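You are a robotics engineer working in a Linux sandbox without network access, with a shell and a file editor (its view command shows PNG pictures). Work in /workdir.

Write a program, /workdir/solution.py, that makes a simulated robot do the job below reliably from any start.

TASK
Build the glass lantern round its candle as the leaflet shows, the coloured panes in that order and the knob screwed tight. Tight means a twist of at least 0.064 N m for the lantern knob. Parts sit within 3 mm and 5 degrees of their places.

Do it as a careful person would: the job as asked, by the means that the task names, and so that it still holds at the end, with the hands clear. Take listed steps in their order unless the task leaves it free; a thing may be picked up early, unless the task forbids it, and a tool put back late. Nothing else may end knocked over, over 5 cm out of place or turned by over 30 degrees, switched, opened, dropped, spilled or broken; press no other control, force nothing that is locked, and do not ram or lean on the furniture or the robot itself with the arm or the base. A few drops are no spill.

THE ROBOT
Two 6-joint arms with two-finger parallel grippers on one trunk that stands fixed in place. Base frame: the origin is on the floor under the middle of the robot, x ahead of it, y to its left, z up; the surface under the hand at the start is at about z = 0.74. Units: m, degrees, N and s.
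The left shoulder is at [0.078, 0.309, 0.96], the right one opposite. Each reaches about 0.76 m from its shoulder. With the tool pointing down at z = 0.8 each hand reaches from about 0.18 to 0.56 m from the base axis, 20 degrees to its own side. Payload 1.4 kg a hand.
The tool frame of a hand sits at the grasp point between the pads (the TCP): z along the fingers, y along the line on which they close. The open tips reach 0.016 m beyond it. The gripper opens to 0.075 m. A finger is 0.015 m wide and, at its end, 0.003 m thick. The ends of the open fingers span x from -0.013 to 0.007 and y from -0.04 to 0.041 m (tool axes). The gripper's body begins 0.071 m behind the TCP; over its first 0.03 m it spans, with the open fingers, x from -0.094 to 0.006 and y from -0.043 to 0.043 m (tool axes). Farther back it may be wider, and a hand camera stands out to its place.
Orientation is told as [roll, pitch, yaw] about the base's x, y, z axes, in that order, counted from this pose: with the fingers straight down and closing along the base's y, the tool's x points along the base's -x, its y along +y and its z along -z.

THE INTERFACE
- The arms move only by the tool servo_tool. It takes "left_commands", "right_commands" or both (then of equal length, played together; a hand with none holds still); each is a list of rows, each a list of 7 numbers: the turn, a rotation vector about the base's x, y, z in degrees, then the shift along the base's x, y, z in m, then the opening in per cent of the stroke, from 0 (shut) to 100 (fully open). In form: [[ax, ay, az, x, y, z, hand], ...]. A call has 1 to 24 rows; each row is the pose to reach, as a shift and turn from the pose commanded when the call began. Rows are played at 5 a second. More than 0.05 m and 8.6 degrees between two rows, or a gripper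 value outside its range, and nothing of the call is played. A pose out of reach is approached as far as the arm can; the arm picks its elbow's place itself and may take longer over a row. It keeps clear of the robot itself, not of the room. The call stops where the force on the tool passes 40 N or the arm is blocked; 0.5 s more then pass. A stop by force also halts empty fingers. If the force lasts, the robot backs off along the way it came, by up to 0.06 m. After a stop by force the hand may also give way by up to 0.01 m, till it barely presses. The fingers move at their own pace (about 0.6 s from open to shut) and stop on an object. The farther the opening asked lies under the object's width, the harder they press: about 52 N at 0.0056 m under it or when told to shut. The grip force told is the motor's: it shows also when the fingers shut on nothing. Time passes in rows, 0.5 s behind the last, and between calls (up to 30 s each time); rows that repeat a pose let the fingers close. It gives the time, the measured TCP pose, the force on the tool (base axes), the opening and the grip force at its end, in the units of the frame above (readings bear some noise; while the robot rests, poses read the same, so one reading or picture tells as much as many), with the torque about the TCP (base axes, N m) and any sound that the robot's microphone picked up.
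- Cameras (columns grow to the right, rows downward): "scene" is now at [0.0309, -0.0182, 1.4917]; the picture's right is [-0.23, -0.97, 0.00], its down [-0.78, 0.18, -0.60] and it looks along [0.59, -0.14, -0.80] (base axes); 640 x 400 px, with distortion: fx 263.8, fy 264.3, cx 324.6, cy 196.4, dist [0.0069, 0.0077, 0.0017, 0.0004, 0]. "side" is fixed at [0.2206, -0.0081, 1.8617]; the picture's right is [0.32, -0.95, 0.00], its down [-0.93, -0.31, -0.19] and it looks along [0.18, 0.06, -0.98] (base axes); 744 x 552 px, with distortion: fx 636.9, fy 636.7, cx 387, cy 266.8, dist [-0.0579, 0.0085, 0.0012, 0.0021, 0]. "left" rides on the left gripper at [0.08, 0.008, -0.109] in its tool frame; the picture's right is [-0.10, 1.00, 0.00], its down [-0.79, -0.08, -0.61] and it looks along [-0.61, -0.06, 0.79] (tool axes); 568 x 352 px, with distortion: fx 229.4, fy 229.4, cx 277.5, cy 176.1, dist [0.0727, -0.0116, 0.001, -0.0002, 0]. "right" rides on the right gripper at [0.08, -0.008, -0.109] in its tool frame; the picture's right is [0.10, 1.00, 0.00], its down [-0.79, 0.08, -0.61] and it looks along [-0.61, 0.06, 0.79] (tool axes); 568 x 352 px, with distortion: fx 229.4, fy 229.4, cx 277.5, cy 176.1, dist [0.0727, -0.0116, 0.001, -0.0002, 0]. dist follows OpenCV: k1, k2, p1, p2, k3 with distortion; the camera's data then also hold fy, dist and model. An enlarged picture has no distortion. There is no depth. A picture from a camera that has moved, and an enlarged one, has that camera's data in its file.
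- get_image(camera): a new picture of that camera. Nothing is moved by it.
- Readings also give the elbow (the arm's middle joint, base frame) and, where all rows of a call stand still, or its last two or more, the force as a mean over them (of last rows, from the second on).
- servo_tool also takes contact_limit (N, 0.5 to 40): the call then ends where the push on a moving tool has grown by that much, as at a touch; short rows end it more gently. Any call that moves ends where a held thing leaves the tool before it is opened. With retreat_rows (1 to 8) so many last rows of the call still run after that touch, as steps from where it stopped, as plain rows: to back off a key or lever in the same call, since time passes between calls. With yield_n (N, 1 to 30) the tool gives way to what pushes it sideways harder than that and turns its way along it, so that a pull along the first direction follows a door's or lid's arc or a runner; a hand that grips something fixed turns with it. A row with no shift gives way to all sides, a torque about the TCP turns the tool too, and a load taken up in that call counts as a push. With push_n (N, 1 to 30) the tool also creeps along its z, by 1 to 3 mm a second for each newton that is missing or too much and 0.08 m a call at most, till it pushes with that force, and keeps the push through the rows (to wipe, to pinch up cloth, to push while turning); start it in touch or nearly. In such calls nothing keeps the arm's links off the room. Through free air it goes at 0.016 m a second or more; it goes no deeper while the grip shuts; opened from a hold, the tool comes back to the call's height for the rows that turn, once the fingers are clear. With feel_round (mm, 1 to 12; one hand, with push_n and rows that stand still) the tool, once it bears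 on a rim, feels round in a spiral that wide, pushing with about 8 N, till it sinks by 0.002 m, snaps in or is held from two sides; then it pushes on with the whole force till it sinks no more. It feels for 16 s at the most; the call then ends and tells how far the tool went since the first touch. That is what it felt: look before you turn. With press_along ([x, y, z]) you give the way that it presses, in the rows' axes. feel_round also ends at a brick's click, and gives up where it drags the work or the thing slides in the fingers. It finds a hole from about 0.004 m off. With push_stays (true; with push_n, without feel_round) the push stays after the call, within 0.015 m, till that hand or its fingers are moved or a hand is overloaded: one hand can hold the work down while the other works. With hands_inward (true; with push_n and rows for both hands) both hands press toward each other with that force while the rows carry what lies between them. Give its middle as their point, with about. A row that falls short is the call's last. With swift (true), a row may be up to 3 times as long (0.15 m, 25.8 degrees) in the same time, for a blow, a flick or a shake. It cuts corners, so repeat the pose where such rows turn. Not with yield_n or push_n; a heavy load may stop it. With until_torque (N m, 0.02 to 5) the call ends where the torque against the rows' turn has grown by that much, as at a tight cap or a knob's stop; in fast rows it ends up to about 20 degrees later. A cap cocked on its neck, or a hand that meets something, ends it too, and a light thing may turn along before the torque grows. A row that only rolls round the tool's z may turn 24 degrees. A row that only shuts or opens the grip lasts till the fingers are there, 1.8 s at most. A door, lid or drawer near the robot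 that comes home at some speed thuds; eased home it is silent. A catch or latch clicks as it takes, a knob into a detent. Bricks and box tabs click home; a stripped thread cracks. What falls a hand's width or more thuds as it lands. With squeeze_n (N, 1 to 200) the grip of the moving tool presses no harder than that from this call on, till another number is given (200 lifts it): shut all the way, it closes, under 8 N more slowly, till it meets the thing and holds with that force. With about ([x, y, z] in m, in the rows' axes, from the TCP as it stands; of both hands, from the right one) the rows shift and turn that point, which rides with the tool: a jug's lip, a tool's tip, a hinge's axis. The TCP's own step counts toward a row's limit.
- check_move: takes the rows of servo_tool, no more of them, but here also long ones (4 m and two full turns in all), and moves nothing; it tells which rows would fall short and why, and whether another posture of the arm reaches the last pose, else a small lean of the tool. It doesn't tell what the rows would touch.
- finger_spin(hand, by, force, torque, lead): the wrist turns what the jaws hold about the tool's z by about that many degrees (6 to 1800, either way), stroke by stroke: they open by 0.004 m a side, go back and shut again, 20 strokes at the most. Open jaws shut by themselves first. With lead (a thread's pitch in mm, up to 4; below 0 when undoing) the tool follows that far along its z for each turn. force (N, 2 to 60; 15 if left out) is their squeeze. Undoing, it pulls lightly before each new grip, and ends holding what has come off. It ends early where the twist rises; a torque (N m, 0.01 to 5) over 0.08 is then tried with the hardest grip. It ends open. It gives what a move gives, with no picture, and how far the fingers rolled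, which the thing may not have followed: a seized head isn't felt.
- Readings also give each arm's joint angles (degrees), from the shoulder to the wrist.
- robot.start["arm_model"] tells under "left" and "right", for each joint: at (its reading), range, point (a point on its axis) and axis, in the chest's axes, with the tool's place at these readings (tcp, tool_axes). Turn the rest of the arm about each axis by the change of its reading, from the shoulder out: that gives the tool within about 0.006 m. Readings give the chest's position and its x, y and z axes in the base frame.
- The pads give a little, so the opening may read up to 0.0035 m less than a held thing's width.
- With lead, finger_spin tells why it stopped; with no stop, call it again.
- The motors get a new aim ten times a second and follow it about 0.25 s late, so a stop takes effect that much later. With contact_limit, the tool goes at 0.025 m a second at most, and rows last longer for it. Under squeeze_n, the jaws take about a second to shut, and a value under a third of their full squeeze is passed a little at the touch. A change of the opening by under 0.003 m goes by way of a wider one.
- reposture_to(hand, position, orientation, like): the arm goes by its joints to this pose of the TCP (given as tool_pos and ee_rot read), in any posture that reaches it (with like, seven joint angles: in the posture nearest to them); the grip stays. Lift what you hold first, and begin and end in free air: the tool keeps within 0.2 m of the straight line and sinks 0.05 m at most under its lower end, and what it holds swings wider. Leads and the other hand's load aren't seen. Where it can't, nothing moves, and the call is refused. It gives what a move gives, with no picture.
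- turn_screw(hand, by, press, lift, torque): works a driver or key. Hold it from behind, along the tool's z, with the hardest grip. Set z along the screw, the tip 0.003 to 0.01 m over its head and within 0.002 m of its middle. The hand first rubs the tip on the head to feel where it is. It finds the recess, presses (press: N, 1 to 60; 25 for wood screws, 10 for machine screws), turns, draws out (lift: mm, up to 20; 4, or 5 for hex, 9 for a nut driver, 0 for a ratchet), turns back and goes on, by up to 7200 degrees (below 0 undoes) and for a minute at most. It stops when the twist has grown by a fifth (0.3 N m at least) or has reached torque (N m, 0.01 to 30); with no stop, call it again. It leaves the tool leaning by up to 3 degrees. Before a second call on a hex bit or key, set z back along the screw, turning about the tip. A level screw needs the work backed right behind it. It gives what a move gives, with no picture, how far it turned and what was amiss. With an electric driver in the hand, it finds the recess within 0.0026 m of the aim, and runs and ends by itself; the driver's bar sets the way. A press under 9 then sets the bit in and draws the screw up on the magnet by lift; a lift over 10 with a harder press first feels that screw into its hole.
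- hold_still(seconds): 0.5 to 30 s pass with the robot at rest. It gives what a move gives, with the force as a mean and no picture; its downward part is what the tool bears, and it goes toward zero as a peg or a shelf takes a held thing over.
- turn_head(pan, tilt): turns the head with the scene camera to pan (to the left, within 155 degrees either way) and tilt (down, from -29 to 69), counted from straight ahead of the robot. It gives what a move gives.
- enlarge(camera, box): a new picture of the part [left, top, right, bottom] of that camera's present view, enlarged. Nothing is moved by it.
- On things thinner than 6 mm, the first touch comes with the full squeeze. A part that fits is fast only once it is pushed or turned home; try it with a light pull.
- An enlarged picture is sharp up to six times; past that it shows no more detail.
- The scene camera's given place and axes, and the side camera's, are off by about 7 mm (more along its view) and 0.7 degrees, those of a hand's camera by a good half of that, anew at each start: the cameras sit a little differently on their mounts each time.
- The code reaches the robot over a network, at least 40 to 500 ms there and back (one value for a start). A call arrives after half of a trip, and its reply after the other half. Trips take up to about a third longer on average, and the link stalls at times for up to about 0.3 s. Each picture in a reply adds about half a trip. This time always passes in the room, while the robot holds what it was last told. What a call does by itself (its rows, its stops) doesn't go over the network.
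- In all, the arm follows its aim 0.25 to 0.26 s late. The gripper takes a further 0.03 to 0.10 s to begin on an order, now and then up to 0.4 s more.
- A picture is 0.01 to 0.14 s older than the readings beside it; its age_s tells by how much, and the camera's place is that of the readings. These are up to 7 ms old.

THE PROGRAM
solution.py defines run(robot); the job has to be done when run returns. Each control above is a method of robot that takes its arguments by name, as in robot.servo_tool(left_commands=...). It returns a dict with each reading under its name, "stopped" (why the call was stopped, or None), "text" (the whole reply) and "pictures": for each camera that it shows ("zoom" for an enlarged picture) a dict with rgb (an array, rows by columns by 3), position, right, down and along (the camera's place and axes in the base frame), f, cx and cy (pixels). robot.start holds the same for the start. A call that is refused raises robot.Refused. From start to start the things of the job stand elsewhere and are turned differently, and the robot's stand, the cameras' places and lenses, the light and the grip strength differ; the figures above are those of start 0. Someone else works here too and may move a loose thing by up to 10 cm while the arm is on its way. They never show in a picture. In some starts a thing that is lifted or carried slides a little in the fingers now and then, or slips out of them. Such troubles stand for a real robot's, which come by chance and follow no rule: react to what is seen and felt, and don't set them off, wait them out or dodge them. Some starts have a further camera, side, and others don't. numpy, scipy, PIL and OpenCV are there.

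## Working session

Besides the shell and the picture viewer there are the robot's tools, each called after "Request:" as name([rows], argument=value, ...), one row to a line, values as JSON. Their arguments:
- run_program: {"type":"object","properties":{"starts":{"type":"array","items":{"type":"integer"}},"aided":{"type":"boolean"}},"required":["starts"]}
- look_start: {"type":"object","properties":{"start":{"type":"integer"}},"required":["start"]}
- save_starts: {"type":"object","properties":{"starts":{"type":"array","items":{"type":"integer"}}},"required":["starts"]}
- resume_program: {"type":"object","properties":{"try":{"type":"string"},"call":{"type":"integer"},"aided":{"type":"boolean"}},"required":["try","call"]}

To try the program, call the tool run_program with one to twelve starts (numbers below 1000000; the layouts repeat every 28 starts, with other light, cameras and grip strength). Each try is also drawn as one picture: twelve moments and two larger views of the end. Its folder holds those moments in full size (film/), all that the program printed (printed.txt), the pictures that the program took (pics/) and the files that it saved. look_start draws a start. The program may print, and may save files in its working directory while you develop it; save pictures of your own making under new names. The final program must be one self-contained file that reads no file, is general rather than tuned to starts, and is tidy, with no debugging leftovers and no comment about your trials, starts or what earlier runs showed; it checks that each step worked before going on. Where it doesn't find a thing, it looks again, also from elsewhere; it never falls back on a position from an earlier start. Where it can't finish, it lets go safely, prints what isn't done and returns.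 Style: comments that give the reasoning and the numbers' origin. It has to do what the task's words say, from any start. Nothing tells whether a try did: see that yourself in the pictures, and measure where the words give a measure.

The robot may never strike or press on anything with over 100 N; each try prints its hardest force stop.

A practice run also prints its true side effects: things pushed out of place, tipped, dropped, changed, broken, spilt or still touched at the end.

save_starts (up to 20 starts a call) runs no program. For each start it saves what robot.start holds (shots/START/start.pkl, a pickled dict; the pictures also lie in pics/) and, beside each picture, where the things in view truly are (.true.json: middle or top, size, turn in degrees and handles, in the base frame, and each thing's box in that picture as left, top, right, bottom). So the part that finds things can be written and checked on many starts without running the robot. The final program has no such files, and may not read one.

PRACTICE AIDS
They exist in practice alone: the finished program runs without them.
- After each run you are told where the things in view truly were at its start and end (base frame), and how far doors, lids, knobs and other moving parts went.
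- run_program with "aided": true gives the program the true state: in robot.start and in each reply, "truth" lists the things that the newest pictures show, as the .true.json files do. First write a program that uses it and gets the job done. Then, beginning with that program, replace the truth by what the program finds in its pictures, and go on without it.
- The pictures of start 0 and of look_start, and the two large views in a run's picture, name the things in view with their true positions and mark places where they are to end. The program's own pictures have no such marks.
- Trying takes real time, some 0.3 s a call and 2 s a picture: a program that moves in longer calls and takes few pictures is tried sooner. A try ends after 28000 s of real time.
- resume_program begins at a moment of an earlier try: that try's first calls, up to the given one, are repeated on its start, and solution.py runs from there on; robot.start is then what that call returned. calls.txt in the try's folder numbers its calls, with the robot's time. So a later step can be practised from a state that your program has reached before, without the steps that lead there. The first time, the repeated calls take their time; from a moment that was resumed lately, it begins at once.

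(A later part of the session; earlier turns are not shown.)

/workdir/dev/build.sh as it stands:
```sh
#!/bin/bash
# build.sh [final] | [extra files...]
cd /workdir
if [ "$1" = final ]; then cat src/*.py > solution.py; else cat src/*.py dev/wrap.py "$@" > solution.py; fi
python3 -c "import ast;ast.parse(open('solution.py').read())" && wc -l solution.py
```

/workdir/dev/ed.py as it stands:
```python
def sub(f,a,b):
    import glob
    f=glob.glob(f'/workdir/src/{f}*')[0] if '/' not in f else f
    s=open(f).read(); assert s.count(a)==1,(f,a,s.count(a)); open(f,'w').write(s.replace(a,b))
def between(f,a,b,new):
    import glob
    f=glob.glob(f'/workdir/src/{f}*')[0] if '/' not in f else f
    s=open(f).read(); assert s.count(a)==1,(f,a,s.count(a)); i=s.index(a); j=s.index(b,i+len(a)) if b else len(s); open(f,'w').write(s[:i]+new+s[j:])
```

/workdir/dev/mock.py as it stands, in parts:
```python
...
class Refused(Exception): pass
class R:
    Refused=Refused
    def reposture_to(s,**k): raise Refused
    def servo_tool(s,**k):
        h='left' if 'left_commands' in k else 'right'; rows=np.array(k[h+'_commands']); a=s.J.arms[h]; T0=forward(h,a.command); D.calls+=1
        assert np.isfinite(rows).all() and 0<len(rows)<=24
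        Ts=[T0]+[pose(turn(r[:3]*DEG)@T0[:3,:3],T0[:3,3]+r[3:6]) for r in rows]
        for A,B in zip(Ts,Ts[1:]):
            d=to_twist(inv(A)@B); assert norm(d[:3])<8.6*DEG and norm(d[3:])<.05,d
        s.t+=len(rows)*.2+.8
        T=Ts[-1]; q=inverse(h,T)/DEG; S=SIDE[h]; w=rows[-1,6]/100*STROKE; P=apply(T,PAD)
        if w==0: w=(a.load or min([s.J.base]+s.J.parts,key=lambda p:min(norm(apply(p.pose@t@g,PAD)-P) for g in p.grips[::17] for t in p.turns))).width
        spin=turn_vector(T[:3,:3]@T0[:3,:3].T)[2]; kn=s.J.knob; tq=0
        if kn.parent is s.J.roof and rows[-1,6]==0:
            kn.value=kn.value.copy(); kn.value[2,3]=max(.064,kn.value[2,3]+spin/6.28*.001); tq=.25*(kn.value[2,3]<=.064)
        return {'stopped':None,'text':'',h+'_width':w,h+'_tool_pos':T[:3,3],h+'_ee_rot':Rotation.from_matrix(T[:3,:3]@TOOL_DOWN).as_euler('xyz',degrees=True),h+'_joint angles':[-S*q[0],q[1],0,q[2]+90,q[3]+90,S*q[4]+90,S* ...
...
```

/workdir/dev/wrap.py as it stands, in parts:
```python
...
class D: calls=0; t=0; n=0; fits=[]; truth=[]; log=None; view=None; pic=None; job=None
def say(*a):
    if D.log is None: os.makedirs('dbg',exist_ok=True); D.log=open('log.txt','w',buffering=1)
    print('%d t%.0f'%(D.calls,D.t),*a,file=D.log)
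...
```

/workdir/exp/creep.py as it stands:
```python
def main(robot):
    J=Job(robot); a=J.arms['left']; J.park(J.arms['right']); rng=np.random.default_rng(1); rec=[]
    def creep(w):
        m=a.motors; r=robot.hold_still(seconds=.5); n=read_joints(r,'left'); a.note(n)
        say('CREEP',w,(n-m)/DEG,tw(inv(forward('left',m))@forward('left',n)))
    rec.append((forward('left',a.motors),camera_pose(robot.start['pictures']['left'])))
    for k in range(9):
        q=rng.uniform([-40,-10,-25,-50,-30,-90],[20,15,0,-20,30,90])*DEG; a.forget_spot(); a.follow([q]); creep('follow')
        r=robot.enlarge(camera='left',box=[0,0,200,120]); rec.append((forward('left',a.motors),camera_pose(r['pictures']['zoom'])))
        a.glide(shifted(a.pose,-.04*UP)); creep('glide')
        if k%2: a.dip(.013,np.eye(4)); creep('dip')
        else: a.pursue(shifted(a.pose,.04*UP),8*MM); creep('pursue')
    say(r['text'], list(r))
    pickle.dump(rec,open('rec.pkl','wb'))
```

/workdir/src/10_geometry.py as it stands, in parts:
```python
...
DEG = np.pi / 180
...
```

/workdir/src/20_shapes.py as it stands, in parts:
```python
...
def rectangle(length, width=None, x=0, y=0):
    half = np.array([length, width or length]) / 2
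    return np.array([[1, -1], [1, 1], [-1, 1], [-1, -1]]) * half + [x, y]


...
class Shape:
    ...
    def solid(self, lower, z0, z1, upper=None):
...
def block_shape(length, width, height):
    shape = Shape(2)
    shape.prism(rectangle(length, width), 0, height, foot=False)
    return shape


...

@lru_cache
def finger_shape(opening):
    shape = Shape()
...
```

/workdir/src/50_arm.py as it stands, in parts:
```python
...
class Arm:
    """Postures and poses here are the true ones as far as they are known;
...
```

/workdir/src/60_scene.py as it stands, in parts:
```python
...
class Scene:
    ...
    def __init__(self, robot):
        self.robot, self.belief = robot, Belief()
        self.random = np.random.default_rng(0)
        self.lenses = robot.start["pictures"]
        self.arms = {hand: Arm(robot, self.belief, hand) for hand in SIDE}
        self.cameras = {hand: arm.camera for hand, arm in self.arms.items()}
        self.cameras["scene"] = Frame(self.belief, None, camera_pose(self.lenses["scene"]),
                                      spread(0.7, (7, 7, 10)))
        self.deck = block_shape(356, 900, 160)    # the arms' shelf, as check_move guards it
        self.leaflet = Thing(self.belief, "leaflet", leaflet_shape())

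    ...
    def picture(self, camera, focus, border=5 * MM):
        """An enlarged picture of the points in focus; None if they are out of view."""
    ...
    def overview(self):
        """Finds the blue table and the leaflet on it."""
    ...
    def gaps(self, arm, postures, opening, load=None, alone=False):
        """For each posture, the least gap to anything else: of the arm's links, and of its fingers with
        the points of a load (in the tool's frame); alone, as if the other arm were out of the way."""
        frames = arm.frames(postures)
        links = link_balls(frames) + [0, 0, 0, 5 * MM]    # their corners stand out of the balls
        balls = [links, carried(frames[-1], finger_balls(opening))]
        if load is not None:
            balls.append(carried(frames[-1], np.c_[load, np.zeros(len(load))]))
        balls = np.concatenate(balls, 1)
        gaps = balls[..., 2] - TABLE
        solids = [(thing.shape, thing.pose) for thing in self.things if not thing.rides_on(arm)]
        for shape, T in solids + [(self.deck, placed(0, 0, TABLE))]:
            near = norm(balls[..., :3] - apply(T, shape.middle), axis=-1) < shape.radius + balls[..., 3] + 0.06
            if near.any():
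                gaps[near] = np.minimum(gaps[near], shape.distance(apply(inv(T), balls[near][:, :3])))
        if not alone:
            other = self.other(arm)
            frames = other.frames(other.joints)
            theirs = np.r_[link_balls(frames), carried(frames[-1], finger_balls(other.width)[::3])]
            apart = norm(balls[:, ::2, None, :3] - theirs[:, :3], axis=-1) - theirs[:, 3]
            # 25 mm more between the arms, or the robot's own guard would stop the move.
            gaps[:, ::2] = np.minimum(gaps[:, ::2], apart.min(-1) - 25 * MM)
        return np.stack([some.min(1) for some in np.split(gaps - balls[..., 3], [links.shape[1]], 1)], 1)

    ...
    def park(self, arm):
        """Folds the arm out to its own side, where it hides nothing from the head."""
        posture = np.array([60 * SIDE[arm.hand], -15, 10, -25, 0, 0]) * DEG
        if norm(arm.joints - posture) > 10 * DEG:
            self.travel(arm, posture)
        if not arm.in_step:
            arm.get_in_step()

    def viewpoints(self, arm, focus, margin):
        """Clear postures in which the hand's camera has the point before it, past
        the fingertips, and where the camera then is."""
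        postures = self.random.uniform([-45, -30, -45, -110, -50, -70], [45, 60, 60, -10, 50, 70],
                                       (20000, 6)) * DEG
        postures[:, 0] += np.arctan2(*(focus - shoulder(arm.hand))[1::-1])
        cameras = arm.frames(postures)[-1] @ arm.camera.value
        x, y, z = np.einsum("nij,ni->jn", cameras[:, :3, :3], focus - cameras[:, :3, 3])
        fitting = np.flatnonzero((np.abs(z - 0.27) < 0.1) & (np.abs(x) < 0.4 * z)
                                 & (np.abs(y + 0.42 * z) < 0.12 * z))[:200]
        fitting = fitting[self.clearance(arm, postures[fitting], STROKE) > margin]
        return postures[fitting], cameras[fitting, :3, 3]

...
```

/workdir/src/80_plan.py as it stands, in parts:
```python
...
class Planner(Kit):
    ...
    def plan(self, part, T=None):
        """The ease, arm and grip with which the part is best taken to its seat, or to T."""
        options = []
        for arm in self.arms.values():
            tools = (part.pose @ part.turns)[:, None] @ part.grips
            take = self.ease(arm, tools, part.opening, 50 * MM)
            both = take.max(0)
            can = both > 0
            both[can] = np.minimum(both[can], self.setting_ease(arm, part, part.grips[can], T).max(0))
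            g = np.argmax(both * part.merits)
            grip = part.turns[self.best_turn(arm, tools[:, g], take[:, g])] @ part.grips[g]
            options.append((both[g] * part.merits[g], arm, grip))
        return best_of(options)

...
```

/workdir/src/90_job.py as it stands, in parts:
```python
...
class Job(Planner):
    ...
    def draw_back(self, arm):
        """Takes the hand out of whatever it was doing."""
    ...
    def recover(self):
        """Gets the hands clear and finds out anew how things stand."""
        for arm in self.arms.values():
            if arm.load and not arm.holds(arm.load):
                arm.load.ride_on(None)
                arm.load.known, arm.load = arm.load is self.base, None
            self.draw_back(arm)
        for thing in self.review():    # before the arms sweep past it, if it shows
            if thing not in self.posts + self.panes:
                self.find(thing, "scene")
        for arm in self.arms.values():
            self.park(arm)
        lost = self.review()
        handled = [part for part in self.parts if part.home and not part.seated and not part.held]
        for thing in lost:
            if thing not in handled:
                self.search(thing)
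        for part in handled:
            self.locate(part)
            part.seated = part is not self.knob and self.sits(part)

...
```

View /workdir/view/m.jpg

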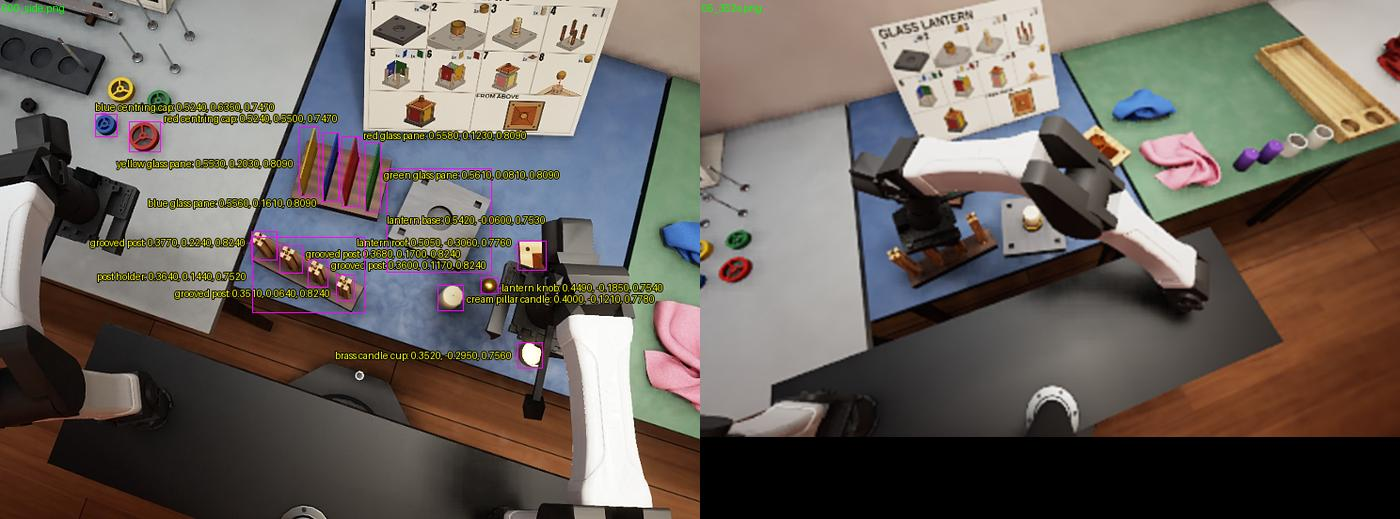

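```bash
cd /workdir; cat > /tmp/e.py <<'E'
exec(open('/workdir/dev/ed.py').read())
sub('20','''@lru_cache
def finger_shape(opening):''','''def trunk_shape():
    """The shelf that the arms stand on, as far as check_move guards it, and the head's mast."""
    shape = block_shape(356, 900, 160)
    shape.solid(rectangle(80, 80, -40), 160, 800)
    return shape


@lru_cache
def finger_shape(opening):''')
sub('60',"        self.deck = block_shape(356, 900, 160)    # the arms' shelf, as check_move guards it\n","        self.trunk = trunk_shape()\n")
sub('60','(self.deck, placed','(self.trunk, placed')
sub('60','''    def viewpoints(self''','''    def park_both(self):
        with suppress(Trouble):    # the other arm may have to go first
            self.park(self.arms["left"])
        self.park(self.arms["right"])
        self.park(self.arms["left"])

    def viewpoints(self''')
sub('70','''        for arm in self.arms.values():
            self.park(arm)
        self.overview()''','''        self.park_both()
        self.overview()''')
sub('90','''        for arm in self.arms.values():
            self.park(arm)
        lost =''','''        self.park_both()
        lost =''')
sub('90','''                self.draw_back(arm)
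                self.park(arm)
''','''                self.draw_back(arm)
        with suppress(*self.mishaps):
            self.park_both()
''')
E
python3 /tmp/e.py; grep -n deck src/* dev/*.py | head; cat >> dev/wrap.py <<'E'
_build=Job.build
def build_(s):
    _build(s)
    if not s.robot.start.get('truth'): return
    s.picture('scene',np.concatenate([p.hull for p in s.parts+[s.base]]))
    tr=D.truth if isinstance(D.truth,list) else D.truth.get('things')
    pickle.dump(tr,open('endtruth.pkl','wb'))
Job.build=build_
_step=Arm.get_in_step
def step_(s):
    m=s.motors.copy(); _step(s); say('  in_step',s.hand,s.in_step,'moved',(s.motors-m)/DEG,'strain',(s.command-s.motors)/DEG)
Arm.get_in_step=step_
E
sed -i 's/^class R:/class R:\n    start={}/' dev/mock.py; dev/build.sh
```

```text
2225 solution.py
```

Request:
run_program(starts=[39,58,33,14,23,11,10,2], aided=true)

```text
start 39: the program ran to its end; ended at 1648 s after 853 calls; force stops 0; side effects: none; picture: runs/028_start39/film.png
truly, at the start (base frame, m): lantern base middle [0.509, -0.104, 0.753], turned -36.0 degrees; grooved post middle [0.315, 0.199, 0.824], turned -81.0 degrees; grooved post middle [0.324, 0.146, 0.824], turned -81.0 degrees; grooved post middle [0.332, 0.093, 0.824], turned -81.0 degrees; grooved post middle [0.341, 0.039, 0.824], turned -81.0 degrees; red glass pane middle [0.538, 0.108, 0.809], turned -24.0 degrees; yellow glass pane middle [0.571, 0.18, 0.809], turned -24.0 degrees; green glass pane middle [0.521, 0.069, 0.809], turned -24.0 degrees; blue glass pane middle [0.554, 0.142, 0.809], turned -24.0 degrees; brass candle cup middle [0.342, -0.316, 0.756], turned -34.0 degrees; cream pillar candle middle [0.344, -0.092, 0.778], turned 48.0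 degrees; lantern roof middle [0.5, -0.328, 0.776], turned -66.0 degrees; lantern knob middle [0.344, -0.193, 0.754], turned -34.0 degrees; red centring cap middle [0.474, 0.6, 0.747], turned -90.0 degrees; blue centring cap middle [0.474, 0.685, 0.747], turned -90.0 degrees; green centring cap middle [0.554, 0.6, 0.747], turned -90.0 degrees
truly, at the end (base frame, m): lantern base middle [0.347, -0.088, 0.753], turned -13.0 degrees; grooved post middle [0.281, -0.129, 0.826], turned 167.0 degrees; grooved post middle [0.306, -0.022, 0.826], turned -103.0 degrees; grooved post middle [0.414, -0.047, 0.826], turned -103.0 degrees; grooved post middle [0.388, -0.154, 0.826], turned -103.0 degrees; red glass pane middle [0.361, -0.035, 0.827], turned -14.0 degrees; yellow glass pane middle [0.294, -0.075, 0.827], turned -104.0 degrees; green glass pane middle [0.335, -0.142, 0.827], turned -14.0 degrees; blue glass pane middle [0.401, -0.101, 0.827], turned -104.0 degrees; brass candle cup middle [0.347, -0.088, 0.766], turned 10.0 degrees; cream pillar candle middle [0.348, -0.087, 0.793], turned 46.0 degrees; lantern roof middle [0.347, -0.088, 0.928], turned -14.0 degrees; lantern knob middle [0.347, -0.088, 0.969], turned -17.0 degrees; purple votive candle middle [0.324, -0.69, 0.774], turned -90.0 degrees; pink face cloth middle [0.38, -0.539, 0.757], its own corners [[0.374, -0.448, 0.743], [0.341, -0.563, 0.743], [0.45, -0.567, 0.753], [0.472, -0.451, 0.743]], 42% lying open; purple votive candle middle [0.324, -0.765, 0.774], turned -90.0 degrees
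At the blue pane: the blue pane jams.
At the knob: the right arm stopped in row 11 (right hand): the held thing left the tool; the commanded pose is now the measured one.
The lantern is built and its knob is tight.

start 58: the program ran to its end; ended at 1936 s after 900 calls; force stops 0; side effects: none; picture: runs/028_start58/film.png
truly, at the start (base frame, m): lantern base middle [0.544, 0.037, 0.753], turned -9.0 degrees; grooved post middle [0.345, 0.352, 0.824], turned -86.0 degrees; grooved post middle [0.348, 0.298, 0.824], turned -86.0 degrees; grooved post middle [0.352, 0.244, 0.824], turned -86.0 degrees; grooved post middle [0.355, 0.19, 0.824], turned -86.0 degrees; red glass pane middle [0.603, 0.263, 0.809], turned 38.0 degrees; yellow glass pane middle [0.554, 0.327, 0.809], turned 38.0 degrees; green glass pane middle [0.629, 0.23, 0.809], turned 38.0 degrees; blue glass pane middle [0.58, 0.293, 0.809], turned 38.0 degrees; brass candle cup middle [0.384, -0.154, 0.756], turned -13.0 degrees; cream pillar candle middle [0.395, 0.058, 0.778], turned -21.0 degrees; lantern roof middle [0.584, -0.167, 0.776], turned 100.0 degrees; lantern knob middle [0.451, -0.145, 0.754], turned -30.0 degrees; post holder middle [0.35, 0.271, 0.752], turned -86.0 degrees; pink face cloth middle [0.43, -0.438, 0.757], its own corners [[0.424, -0.348, 0.743], [0.392, -0.463, 0.743], [0.5, -0.467, 0.753], [0.522, -0.351, 0.743]], 42% lying open; red centring cap middle [0.524, 0.7, 0.747], turned -90.0 degrees
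truly, at the end (base frame, m): lantern base middle [0.424, 0.078, 0.753], turned 15.0 degrees; grooved post middle [0.385, 0.012, 0.826], turned -165.0 degrees; grooved post middle [0.491, 0.039, 0.826], turned -165.0 degrees; grooved post middle [0.464, 0.145, 0.826], turned -75.0 degrees; grooved post middle [0.357, 0.118, 0.826], turned -165.0 degrees; red glass pane middle [0.371, 0.065, 0.827], turned -76.0 degrees; yellow glass pane middle [0.438, 0.025, 0.827], turned 14.0 degrees; green glass pane middle [0.478, 0.091, 0.827], turned -76.0 degrees; blue glass pane middle [0.412, 0.132, 0.827], turned 14.0 degrees; brass candle cup middle [0.424, 0.08, 0.766], turned 7.0 degrees; cream pillar candle middle [0.425, 0.079, 0.793], turned 0.0 degrees; lantern roof middle [0.424, 0.079, 0.928], turned 104.0 degrees; lantern knob middle [0.424, 0.079, 0.969], turned 24.0 degrees; purple votive candle middle [0.374, -0.59, 0.774], turned -90.0 degrees; purple votive candle middle [0.374, -0.665, 0.774], turned -90.0 degrees; pink face cloth middle [0.43, -0.438, 0.757], its own corners [[0.424, -0.348, 0.743], [0.392, -0.463, 0.743], [0.5, -0.467, 0.753], [0.522, -0.351, 0.743]], 42% lying open
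The lantern is built and its knob is tight.

start 33: the program ran to its end; ended at 1350 s after 738 calls; force stops 0; side effects: none; picture: runs/028_start33/film.png
truly, at the start (base frame, m): lantern base middle [0.419, -0.072, 0.753], turned -166.0 degrees; grooved post middle [0.343, 0.259, 0.824], turned -105.0 degrees; grooved post middle [0.329, 0.207, 0.824], turned -105.0 degrees; grooved post middle [0.315, 0.155, 0.824], turned -105.0 degrees; grooved post middle [0.301, 0.103, 0.824], turned -105.0 degrees; red glass pane middle [0.475, 0.12, 0.809], turned -15.0 degrees; yellow glass pane middle [0.495, 0.197, 0.809], turned -15.0 degrees; green glass pane middle [0.464, 0.079, 0.809], turned -15.0 degrees; blue glass pane middle [0.485, 0.156, 0.809], turned -15.0 degrees; brass candle cup middle [0.264, -0.23, 0.756], turned 85.0 degrees; cream pillar candle middle [0.407, -0.257, 0.778], turned -24.0 degrees; lantern roof middle [0.537, -0.307, 0.776], turned -11.0 degrees; lantern knob middle [0.34, -0.281, 0.754], turned 9.0 degrees; red centring cap middle [0.424, 0.6, 0.747], turned -90.0 degrees; post holder middle [0.322, 0.181, 0.752], turned -105.0 degrees; green centring cap middle [0.504, 0.6, 0.747], turned -90.0 degrees
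truly, at the end (base frame, m): lantern base middle [0.374, -0.03, 0.753], turned 165.0 degrees; grooved post middle [0.335, 0.037, 0.826], turned -105.0 degrees; grooved post middle [0.306, -0.069, 0.826], turned -105.0 degrees; grooved post middle [0.441, 0.009, 0.826], turned -105.0 degrees; grooved post middle [0.413, -0.098, 0.826], turned 165.0 degrees; red glass pane middle [0.321, -0.015, 0.827], turned -106.0 degrees; yellow glass pane middle [0.36, -0.083, 0.827], turned -16.0 degrees; green glass pane middle [0.427, -0.045, 0.827], turned 74.0 degrees; blue glass pane middle [0.389, 0.023, 0.827], turned -16.0 degrees; brass candle cup middle [0.374, -0.03, 0.766], turned 52.0 degrees; cream pillar candle middle [0.375, -0.029, 0.793], turned 8.0 degrees; lantern roof middle [0.374, -0.03, 0.928], turned 74.0 degrees; lantern knob middle [0.374, -0.03, 0.969], turned 66.0 degrees; pink face cloth middle [0.33, -0.539, 0.757], its own corners [[0.324, -0.448, 0.743], [0.292, -0.563, 0.743], [0.401, -0.567, 0.753], [0.422, -0.451, 0.743]], 42% lying open; purple votive candle middle [0.274, -0.69, 0.774], turned -90.0 degrees; purple votive candle middle [0.274, -0.765, 0.774], turned -90.0 degrees
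The lantern is built and its knob is tight.

start 14: the program ran to its end; ended at 1445 s after 808 calls; force stops 0; side effects: none; picture: runs/028_start14/film.png
truly, at the start (base frame, m): lantern base middle [0.561, -0.029, 0.753], turned -168.0 degrees; grooved post middle [0.396, 0.265, 0.824], turned -89.0 degrees; grooved post middle [0.397, 0.211, 0.824], turned -89.0 degrees; grooved post middle [0.398, 0.157, 0.824], turned -89.0 degrees; grooved post middle [0.399, 0.103, 0.824], turned -89.0 degrees; red glass pane middle [0.53, 0.183, 0.809], turned 10.0 degrees; yellow glass pane middle [0.516, 0.262, 0.809], turned 10.0 degrees; green glass pane middle [0.538, 0.142, 0.809], turned 10.0 degrees; blue glass pane middle [0.524, 0.22, 0.809], turned 10.0 degrees; brass candle cup middle [0.346, 0.029, 0.756], turned -151.0 degrees; cream pillar candle middle [0.372, -0.04, 0.778], turned 96.0 degrees; lantern roof middle [0.449, -0.232, 0.776], turned 118.0 degrees; lantern knob middle [0.295, -0.167, 0.754], turned 15.0 degrees; red centring cap middle [0.474, 0.6, 0.747], turned -90.0 degrees; post holder middle [0.398, 0.184, 0.752], turned -89.0 degrees; blue centring cap middle [0.474, 0.685, 0.747], turned -90.0 degrees
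truly, at the end (base frame, m): lantern base middle [0.344, -0.018, 0.753], turned -179.0 degrees; grooved post middle [0.288, 0.037, 0.826], turned -179.0 degrees; grooved post middle [0.4, -0.072, 0.826], turned -89.0 degrees; grooved post middle [0.399, 0.038, 0.826], turned -89.0 degrees; grooved post middle [0.29, -0.073, 0.826], turned -180.0 degrees; red glass pane middle [0.399, -0.017, 0.827], turned -90.0 degrees; yellow glass pane middle [0.344, 0.038, 0.827], turned 0.0 degrees; green glass pane middle [0.289, -0.018, 0.827], turned -90.0 degrees; blue glass pane middle [0.346, -0.073, 0.827], turned 0.0 degrees; brass candle cup middle [0.344, -0.018, 0.766], turned -140.0 degrees; cream pillar candle middle [0.345, -0.017, 0.793], turned 101.0 degrees; lantern roof middle [0.344, -0.018, 0.928], turned 90.0 degrees; lantern knob middle [0.344, -0.018, 0.969], turned 35.0 degrees; purple votive candle middle [0.324, -0.69, 0.774], turned -90.0 degrees; pink face cloth middle [0.38, -0.539, 0.757], its own corners [[0.374, -0.448, 0.743], [0.341, -0.563, 0.743], [0.45, -0.567, 0.753], [0.472, -0.451, 0.743]], 42% lying open; purple votive candle middle [0.324, -0.765, 0.774], turned -90.0 degrees
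The lantern is built and its knob is tight.

start 23: the program ran to its end; ended at 2708 s after 1239 calls; force stops 0; side effects: none; picture: runs/028_start23/film.png
truly, at the start (base frame, m): lantern base middle [0.528, 0.055, 0.753], turned -7.0 degrees; grooved post middle [0.387, 0.212, 0.824], turned -85.0 degrees; grooved post middle [0.392, 0.159, 0.824], turned -85.0 degrees; grooved post middle [0.397, 0.105, 0.824], turned -85.0 degrees; grooved post middle [0.402, 0.051, 0.824], turned -85.0 degrees; red glass pane middle [0.541, 0.226, 0.809], turned 6.0 degrees; yellow glass pane middle [0.532, 0.305, 0.809], turned 6.0 degrees; green glass pane middle [0.545, 0.184, 0.809], turned 6.0 degrees; blue glass pane middle [0.537, 0.264, 0.809], turned 6.0 degrees; brass candle cup middle [0.605, -0.102, 0.756], turned 124.0 degrees; cream pillar candle middle [0.395, -0.212, 0.778], turned -125.0 degrees; lantern roof middle [0.541, -0.257, 0.776], turned 41.0 degrees; lantern knob middle [0.371, -0.084, 0.754], turned 49.0 degrees; post holder middle [0.395, 0.132, 0.752], turned -85.0 degrees; red centring cap middle [0.474, 0.65, 0.747], turned -90.0 degrees; blue centring cap middle [0.474, 0.735, 0.747], turned -90.0 degrees
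truly, at the end (base frame, m): lantern base middle [0.375, -0.069, 0.753], turned -7.0 degrees; grooved post middle [0.328, -0.008, 0.826], turned 173.0 degrees; grooved post middle [0.314, -0.117, 0.826], turned 173.0 degrees; grooved post middle [0.437, -0.022, 0.826], turned -98.0 degrees; grooved post middle [0.423, -0.131, 0.826], turned -97.0 degrees; red glass pane middle [0.384, -0.015, 0.827], turned -8.0 degrees; yellow glass pane middle [0.321, -0.062, 0.827], turned -98.0 degrees; green glass pane middle [0.368, -0.124, 0.827], turned -8.0 degrees; blue glass pane middle [0.43, -0.077, 0.827], turned -98.0 degrees; brass candle cup middle [0.375, -0.07, 0.766], turned 144.0 degrees; cream pillar candle middle [0.376, -0.069, 0.793], turned -108.0 degrees; lantern roof middle [0.375, -0.069, 0.928], turned -8.0 degrees; lantern knob middle [0.375, -0.069, 0.969], turned 96.0 degrees; purple votive candle middle [0.324, -0.64, 0.774], turned -90.0 degrees; pink face cloth middle [0.38, -0.489, 0.757], its own corners [[0.374, -0.398, 0.743], [0.341, -0.513, 0.743], [0.45, -0.517, 0.753], [0.472, -0.401, 0.743]], 42% lying open; purple votive candle middle [0.324, -0.715, 0.774], turned -90.0 degrees
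At the cup: the cup does not go in.
At the blue pane: the blue pane jams.
The lantern is built and its knob is tight.

start 11: the program ran to its end; ended at 1518 s after 767 calls; force stops 0; side effects: none; picture: runs/028_start11/film.png
truly, at the start (base frame, m): lantern base middle [0.509, -0.104, 0.753], turned -36.0 degrees; grooved post middle [0.315, 0.199, 0.824], turned -81.0 degrees; grooved post middle [0.324, 0.146, 0.824], turned -81.0 degrees; grooved post middle [0.332, 0.093, 0.824], turned -81.0 degrees; grooved post middle [0.341, 0.039, 0.824], turned -81.0 degrees; red glass pane middle [0.538, 0.108, 0.809], turned -24.0 degrees; yellow glass pane middle [0.571, 0.18, 0.809], turned -24.0 degrees; green glass pane middle [0.521, 0.069, 0.809], turned -24.0 degrees; blue glass pane middle [0.554, 0.142, 0.809], turned -24.0 degrees; brass candle cup middle [0.342, -0.316, 0.756], turned -34.0 degrees; cream pillar candle middle [0.344, -0.092, 0.778], turned 48.0 degrees; lantern roof middle [0.5, -0.328, 0.776], turned -66.0 degrees; lantern knob middle [0.344, -0.193, 0.754], turned -34.0 degrees; red centring cap middle [0.474, 0.6, 0.747], turned -90.0 degrees; post holder middle [0.328, 0.119, 0.752], turned -81.0 degrees; blue centring cap middle [0.474, 0.685, 0.747], turned -90.0 degrees
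truly, at the end (base frame, m): lantern base middle [0.385, -0.082, 0.753], turned -2.0 degrees; grooved post middle [0.442, -0.029, 0.826], turned -3.0 degrees; grooved post middle [0.332, -0.025, 0.826], turned 178.0 degrees; grooved post middle [0.327, -0.135, 0.826], turned 178.0 degrees; grooved post middle [0.438, -0.139, 0.826], turned -92.0 degrees; red glass pane middle [0.44, -0.085, 0.827], turned -93.0 degrees; yellow glass pane middle [0.387, -0.027, 0.827], turned -3.0 degrees; green glass pane middle [0.33, -0.08, 0.827], turned -93.0 degrees; blue glass pane middle [0.382, -0.137, 0.827], turned -3.0 degrees; brass candle cup middle [0.385, -0.082, 0.766], turned -8.0 degrees; cream pillar candle middle [0.385, -0.082, 0.793], turned 46.0 degrees; lantern roof middle [0.385, -0.082, 0.928], turned -93.0 degrees; lantern knob middle [0.385, -0.082, 0.969], turned -3.0 degrees; pink face cloth middle [0.38, -0.539, 0.757], its own corners [[0.374, -0.448, 0.743], [0.341, -0.563, 0.743], [0.45, -0.567, 0.753], [0.472, -0.451, 0.743]], 42% lying open; purple votive candle middle [0.324, -0.69, 0.774], turned -90.0 degrees; purple votive candle middle [0.324, -0.765, 0.774], turned -90.0 degrees
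The lantern is built and its knob is tight.

start 10: the program ran to its end; ended at 1421 s after 800 calls; force stops 0; side effects: none; picture: runs/028_start10/film.png
truly, at the start (base frame, m): lantern base middle [0.546, 0.054, 0.753], turned 63.0 degrees; grooved post middle [0.389, 0.251, 0.824], turned -94.0 degrees; grooved post middle [0.385, 0.198, 0.824], turned -94.0 degrees; grooved post middle [0.381, 0.144, 0.824], turned -94.0 degrees; grooved post middle [0.377, 0.09, 0.824], turned -94.0 degrees; red glass pane middle [0.614, 0.26, 0.809], turned -18.0 degrees; yellow glass pane middle [0.638, 0.335, 0.809], turned -18.0 degrees; green glass pane middle [0.601, 0.22, 0.809], turned -18.0 degrees; blue glass pane middle [0.625, 0.296, 0.809], turned -18.0 degrees; brass candle cup middle [0.376, -0.214, 0.756], turned -29.0 degrees; cream pillar candle middle [0.403, 0.006, 0.778], turned -107.0 degrees; lantern roof middle [0.532, -0.16, 0.776], turned 67.0 degrees; lantern knob middle [0.343, -0.079, 0.754], turned 144.0 degrees; post holder middle [0.383, 0.171, 0.752], turned -94.0 degrees; red centring cap middle [0.524, 0.7, 0.747], turned -90.0 degrees
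truly, at the end (base frame, m): lantern base middle [0.513, 0.088, 0.753], turned 16.0 degrees; grooved post middle [0.552, 0.156, 0.826], turned -74.0 degrees; grooved post middle [0.474, 0.021, 0.826], turned -165.0 degrees; grooved post middle [0.445, 0.126, 0.826], turned -74.0 degrees; grooved post middle [0.581, 0.05, 0.826], turned -74.0 degrees; red glass pane middle [0.566, 0.103, 0.827], turned -75.0 degrees; yellow glass pane middle [0.499, 0.141, 0.827], turned 15.0 degrees; green glass pane middle [0.46, 0.073, 0.827], turned -75.0 degrees; blue glass pane middle [0.527, 0.035, 0.827], turned 15.0 degrees; brass candle cup middle [0.514, 0.088, 0.766], turned -57.0 degrees; cream pillar candle middle [0.515, 0.087, 0.793], turned -152.0 degrees; lantern roof middle [0.513, 0.088, 0.928], turned 105.0 degrees; lantern knob middle [0.513, 0.088, 0.969], turned -143.0 degrees; purple votive candle middle [0.374, -0.59, 0.774], turned -90.0 degrees; purple votive candle middle [0.374, -0.665, 0.774], turned -90.0 degrees; pink face cloth middle [0.43, -0.438, 0.757], its own corners [[0.424, -0.348, 0.743], [0.392, -0.463, 0.743], [0.5, -0.467, 0.753], [0.522, -0.351, 0.743]], 42% lying open
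The lantern is built and its knob is tight.

start 2: the program ran to its end; ended at 1753 s after 902 calls; force stops 0; side effects: none; picture: runs/028_start2/film.png
truly, at the start (base frame, m): lantern base middle [0.544, 0.037, 0.753], turned -9.0 degrees; grooved post middle [0.345, 0.352, 0.824], turned -86.0 degrees; grooved post middle [0.348, 0.298, 0.824], turned -86.0 degrees; grooved post middle [0.352, 0.244, 0.824], turned -86.0 degrees; grooved post middle [0.355, 0.19, 0.824], turned -86.0 degrees; red glass pane middle [0.603, 0.263, 0.809], turned 38.0 degrees; yellow glass pane middle [0.554, 0.327, 0.809], turned 38.0 degrees; green glass pane middle [0.629, 0.23, 0.809], turned 38.0 degrees; blue glass pane middle [0.58, 0.293, 0.809], turned 38.0 degrees; brass candle cup middle [0.384, -0.154, 0.756], turned -13.0 degrees; cream pillar candle middle [0.395, 0.058, 0.778], turned -21.0 degrees; lantern roof middle [0.584, -0.167, 0.776], turned 100.0 degrees; lantern knob middle [0.451, -0.145, 0.754], turned -30.0 degrees; post holder middle [0.35, 0.271, 0.752], turned -86.0 degrees; red centring cap middle [0.524, 0.7, 0.747], turned -90.0 degrees
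truly, at the end (base frame, m): lantern base middle [0.409, 0.073, 0.753], turned 19.0 degrees; grooved post middle [0.479, 0.039, 0.826], turned -161.0 degrees; grooved post middle [0.375, 0.003, 0.826], turned -71.0 degrees; grooved post middle [0.443, 0.143, 0.826], turned -71.0 degrees; grooved post middle [0.339, 0.107, 0.826], turned -161.0 degrees; red glass pane middle [0.357, 0.056, 0.827], turned -71.0 degrees; yellow glass pane middle [0.426, 0.021, 0.827], turned 19.0 degrees; green glass pane middle [0.461, 0.091, 0.827], turned -71.0 degrees; blue glass pane middle [0.391, 0.125, 0.827], turned 19.0 degrees; brass candle cup middle [0.408, 0.075, 0.766], turned 123.0 degrees; cream pillar candle middle [0.409, 0.075, 0.793], turned -8.0 degrees; lantern roof middle [0.41, 0.073, 0.928], turned 109.0 degrees; lantern knob middle [0.41, 0.073, 0.969], turned 10.0 degrees; purple votive candle middle [0.374, -0.59, 0.774], turned -90.0 degrees; purple votive candle middle [0.374, -0.665, 0.774], turned -90.0 degrees; pink face cloth middle [0.43, -0.438, 0.757], its own corners [[0.424, -0.348, 0.743], [0.392, -0.463, 0.743], [0.5, -0.467, 0.753], [0.522, -0.351, 0.743]], 42% lying open
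At the knob: the knob does not get tight.
The lantern is built and its knob is tight.
```

```bash
cd /workdir; cp -r src /tmp/src_028; grep -E "TROUBLE|ROBOT|in_step" runs/028*/log.txt | cut -c6-230; cat dev/creep.py; python3 dev/creep.py 028
```

```text
028_start10/log.txt:2 t4   in_step left True moved [ 0.06  0.02 -0.03 -0.07 -0.02 -0.03] strain [ 0.28 -0.49  0.26 -0.42 -0.21  0.33]
028_start10/log.txt:4 t10   in_step right True moved [ 0.02  0.   -0.   -0.   -0.03 -0.  ] strain [-0.06 -0.59  0.4  -0.42 -0.    0.12]
028_start11/log.txt:2 t4   in_step left True moved [-0.03 -0.01 -0.01  0.01  0.06  0.06] strain [-0.01 -0.35 -0.63 -0.41 -0.09  0.24]
028_start11/log.txt:4 t10   in_step right True moved [-0.01  0.02  0.01 -0.07 -0.    0.01] strain [-0.25 -0.4   0.44 -0.36 -0.08  0.21]
028_start14/log.txt:2 t4   in_step left True moved [0. 0. 0. 0. 0. 0.] strain [ 0.31 -0.35 -0.55 -0.25 -0.22  0.41]
028_start14/log.txt:4 t10   in_step right True moved [-0.19 -0.02  0.02 -0.03  0.1  -0.01] strain [ 0.03 -0.24 -0.25  0.08  0.1   0.12]
028_start2/log.txt:2 t4   in_step left True moved [-0.   -0.03  0.02 -0.02 -0.   -0.  ] strain [ 0.54 -0.43  0.29 -0.43 -0.16  0.12]
028_start2/log.txt:4 t10   in_step right True moved [0. 0. 0. 0. 0. 0.] strain [-0.06 -0.47  0.35 -0.39 -0.27  0.07]
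028_start2/log.txt:850 t1643 TROUBLE in screw left knob : the knob does not get tight
028_start23/log.txt:2 t5   in_step left True moved [ 0.01 -0.15  0.02 -0.    0.01  0.18] strain [ 0.19 -0.41 -0.5  -0.05 -0.    0.19]
028_start23/log.txt:4 t12   in_step right True moved [-0.26 -0.01  0.02  0.01  0.07  0.13] strain [-0.11 -0.56  0.32 -0.45 -0.1   0.19]
028_start23/log.txt:347 t685 TROUBLE in enter right cup : the cup does not go in
028_start23/log.txt:769 t1600 TROUBLE in lower left blue pane : the blue pane jams
028_start33/log.txt:2 t4   in_step left True moved [-0.01 -0.08 -0.   -0.01 -0.    0.  ] strain [ 0.25 -0.38 -0.33 -0.18 -0.31  0.4 ]
028_start33/log.txt:4 t10   in_step right True moved [ 0.04 -0.08  0.05  0.03 -0.05 -0.02] strain [-0.03 -0.26  0.27 -0.2  -0.23  0.11]
028_start39/log.txt:2 t4   in_step left True moved [ 0.07  0.02 -0.04  0.03 -0.03  0.01] strain [ 0.38 -0.28 -0.5  -0.38 -0.43  0.1 ]
028_start39/log.txt:4 t9   in_step right True moved [-0.1  -0.21  0.05 -0.14 -0.    0.  ] strain [-0.19 -0.37  0.37 -0.34  0.03  0.27]
028_start39/log.txt:397 t721 TROUBLE in lower left blue pane : the blue pane jams
028_start39/log.txt:661 t1197    ROBOT servo_tool stopped in row 11 (right hand): the held thing left the tool; the commanded pose is now the measured one right joints allow a turn about the tool's z of: [180.0, -70.0] / stop
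028_start39/log.txt:661 t1197 TROUBLE in fit_part knob : the right arm stopped in row 11 (right hand): the held thing left the tool; the commanded pose is now the measured one
028_start39/log.txt:669 t1210   in_step right True moved [-0.   -0.01 -0.01  0.01  0.   -0.  ] strain [-0.16 -0.32 -0.55  0.25 -0.42 -0.3 ]
028_start58/log.txt:2 t5   in_step left True moved [-0.01 -0.01  0.01  0.01 -0.    0.  ] strain [ 0.17 -0.41  0.27 -0.36  0.    0.39]
028_start58/log.txt:4 t11   in_step right True moved [ 0.01 -0.01  0.    0.01 -0.05 -0.01] strain [-0.13 -0.46  0.11 -0.05 -0.02  0.29]
import re,sys,glob,numpy as np
np.set_printoptions(precision=1,suppress=True,linewidth=200)
num=lambda s:np.array([float(x) for x in re.search(r'\[(.*?)\]',s).group(1).replace('|','').split()])
for f in sorted(glob.glob(f'runs/{sys.argv[1]}*/log.txt')):
    L=open(f).read().split('\n'); part=None; out={}; last=None; T={}; P={}; N={}
    for i,l in enumerate(L):
        if 'CHECKPOINT fit_part' in l: part=l.split('fit_part ')[1]
        if '  land' in l and '  at' in L[i+1]: last=num(L[i+1]); N[part]=N.get(part,0)+1
        if 'peck' in l: P[part]=P.get(part,0)+1
        if 'peck' in l or 'JUMP' in l or 'move' in l: last=None
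        if '  off' in l and last is not None: out.setdefault(part,[]).append((num(l)-last)[3:]); last=None
    print(f.split('/')[1],' '.join('%s:%d/%d%s'%(p[:3]+p[-1],P.get(p,0),N[p],np.median(v,0)[:2]) for p,v in out.items()))
028_start10 cupp:1/4[-0.1  0.2] pos1:2/8[ 0.4 -0.2] pos4:4/11[0. 0.] pos3:1/4[0.  0.1] pos2:1/3[ 0.  -0.1] blue:1/3[-0.3 -0.2] gree:1/4[-0.5  0.4] yele:1/9[-0.3 -0.2] rede:1/4[ 0.3 -0.1] roof:1/5[-0.8  0.9] knob:1/4[ 0.2 -0. ]
028_start11 cupp:1/2[0.1 0.1] cane:1/2[-0.3  0.2] pos4:1/2[-0.2 -0.2] pos3:1/2[ 0.1 -0.1] pos1:1/8[0.  0.1] pos2:1/2[ 0.  -0.3] blue:1/6[0. 0.] gree:1/3[-0.2 -0.1] yele:1/3[ 0.  -0.2] rede:1/5[0.1 0. ] roof:1/3[-0.1  0.2] knob:1/3[-0.4  0.4]
028_start14 cupp:1/3[0.2 0.3] cane:1/2[-0.3  0.1] pos2:1/4[-0.4  0.1] pos4:1/2[-0.3 -0.2] pos3:1/5[-0.3 -0.1] pos1:1/5[ 0.1 -0.3] blue:1/9[ 0.4 -0.1] gree:1/5[-0.2  0.1] yele:1/9[0.3 0.3] rede:2/8[ 0.2 -0.1] roof:1/3[-0.4  0.3] knob:1/4[-0.1  0.2]
028_start2 cupp:1/4[0.3 0.1] pos1:1/2[ 0.1 -0.4] pos2:1/2[-0.1  0.1] pos3:1/3[0.  0.1] pos4:1/2[ 0.1 -0.2] blue:1/8[-0.2 -0.3] gree:1/4[0.1 0. ] yele:1/5[-0.1 -0. ] rede:1/5[-0.2  0. ] roof:1/4[-0.1  0.4] knob:1/4[0.1 0.1]
028_start23 pos4:3/9[-0.3  0.2] pos3:1/6[-0.7  0.8] pos2:3/9[-0.1 -0.5] pos1:1/2[-0.3 -0.5] blue:2/16[-0.4 -0.2] gree:1/8[0.  0.2] yele:1/4[-0.5  0.1] rede:1/2[-0.2  0.2] knob:1/4[0.  0.2]
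028_start33 cupp:1/3[-0.1  0. ] cane:1/3[-0.1  0.1] pos1:1/2[-0.   0.1] pos2:1/2[ 0.3 -0.2] pos3:1/2[ 0.5 -0.2] pos4:1/3[0.2 0.2] blue:1/4[-0.  -0.1] gree:1/3[ 0.  -0.1] yele:2/17[ 0.  -0.1] rede:1/3[-0.1  0.1] roof:1/2[0.1 0.5] knob:1/2[-0.1  0.2]
028_start39 cupp:1/5[-0.1  0.5] cane:1/2[-0.4  0.4] pos4:1/3[-0.2 -0.3] pos3:1/3[0.3 0. ] pos1:1/3[ 0.  -0.1] pos2:1/2[-0.1 -0.2] blue:3/20[-0.1  0. ] gree:1/5[0.  0.1] yele:1/4[0.1 0. ] rede:1/5[-0.1 -0. ] roof:1/2[0.1 0.3] knob:1/3[-0.2  0.1]
028_start58 cupp:1/5[-0.1  0.3] cane:1/3[0.1 0. ] pos2:1/2[-0.1 -0.2] pos1:1/5[-0.2 -0.1] pos3:1/3[-0.2 -0.1] pos4:1/2[0.  0.1] blue:1/2[-0.1  0.3] gree:1/6[-0.2  0.2] yele:6/31[-0.1  0.2] rede:1/8[-0.1 -0.1] roof:1/4[-0.2  0.6] knob:1/5[0.2 0. ]
```

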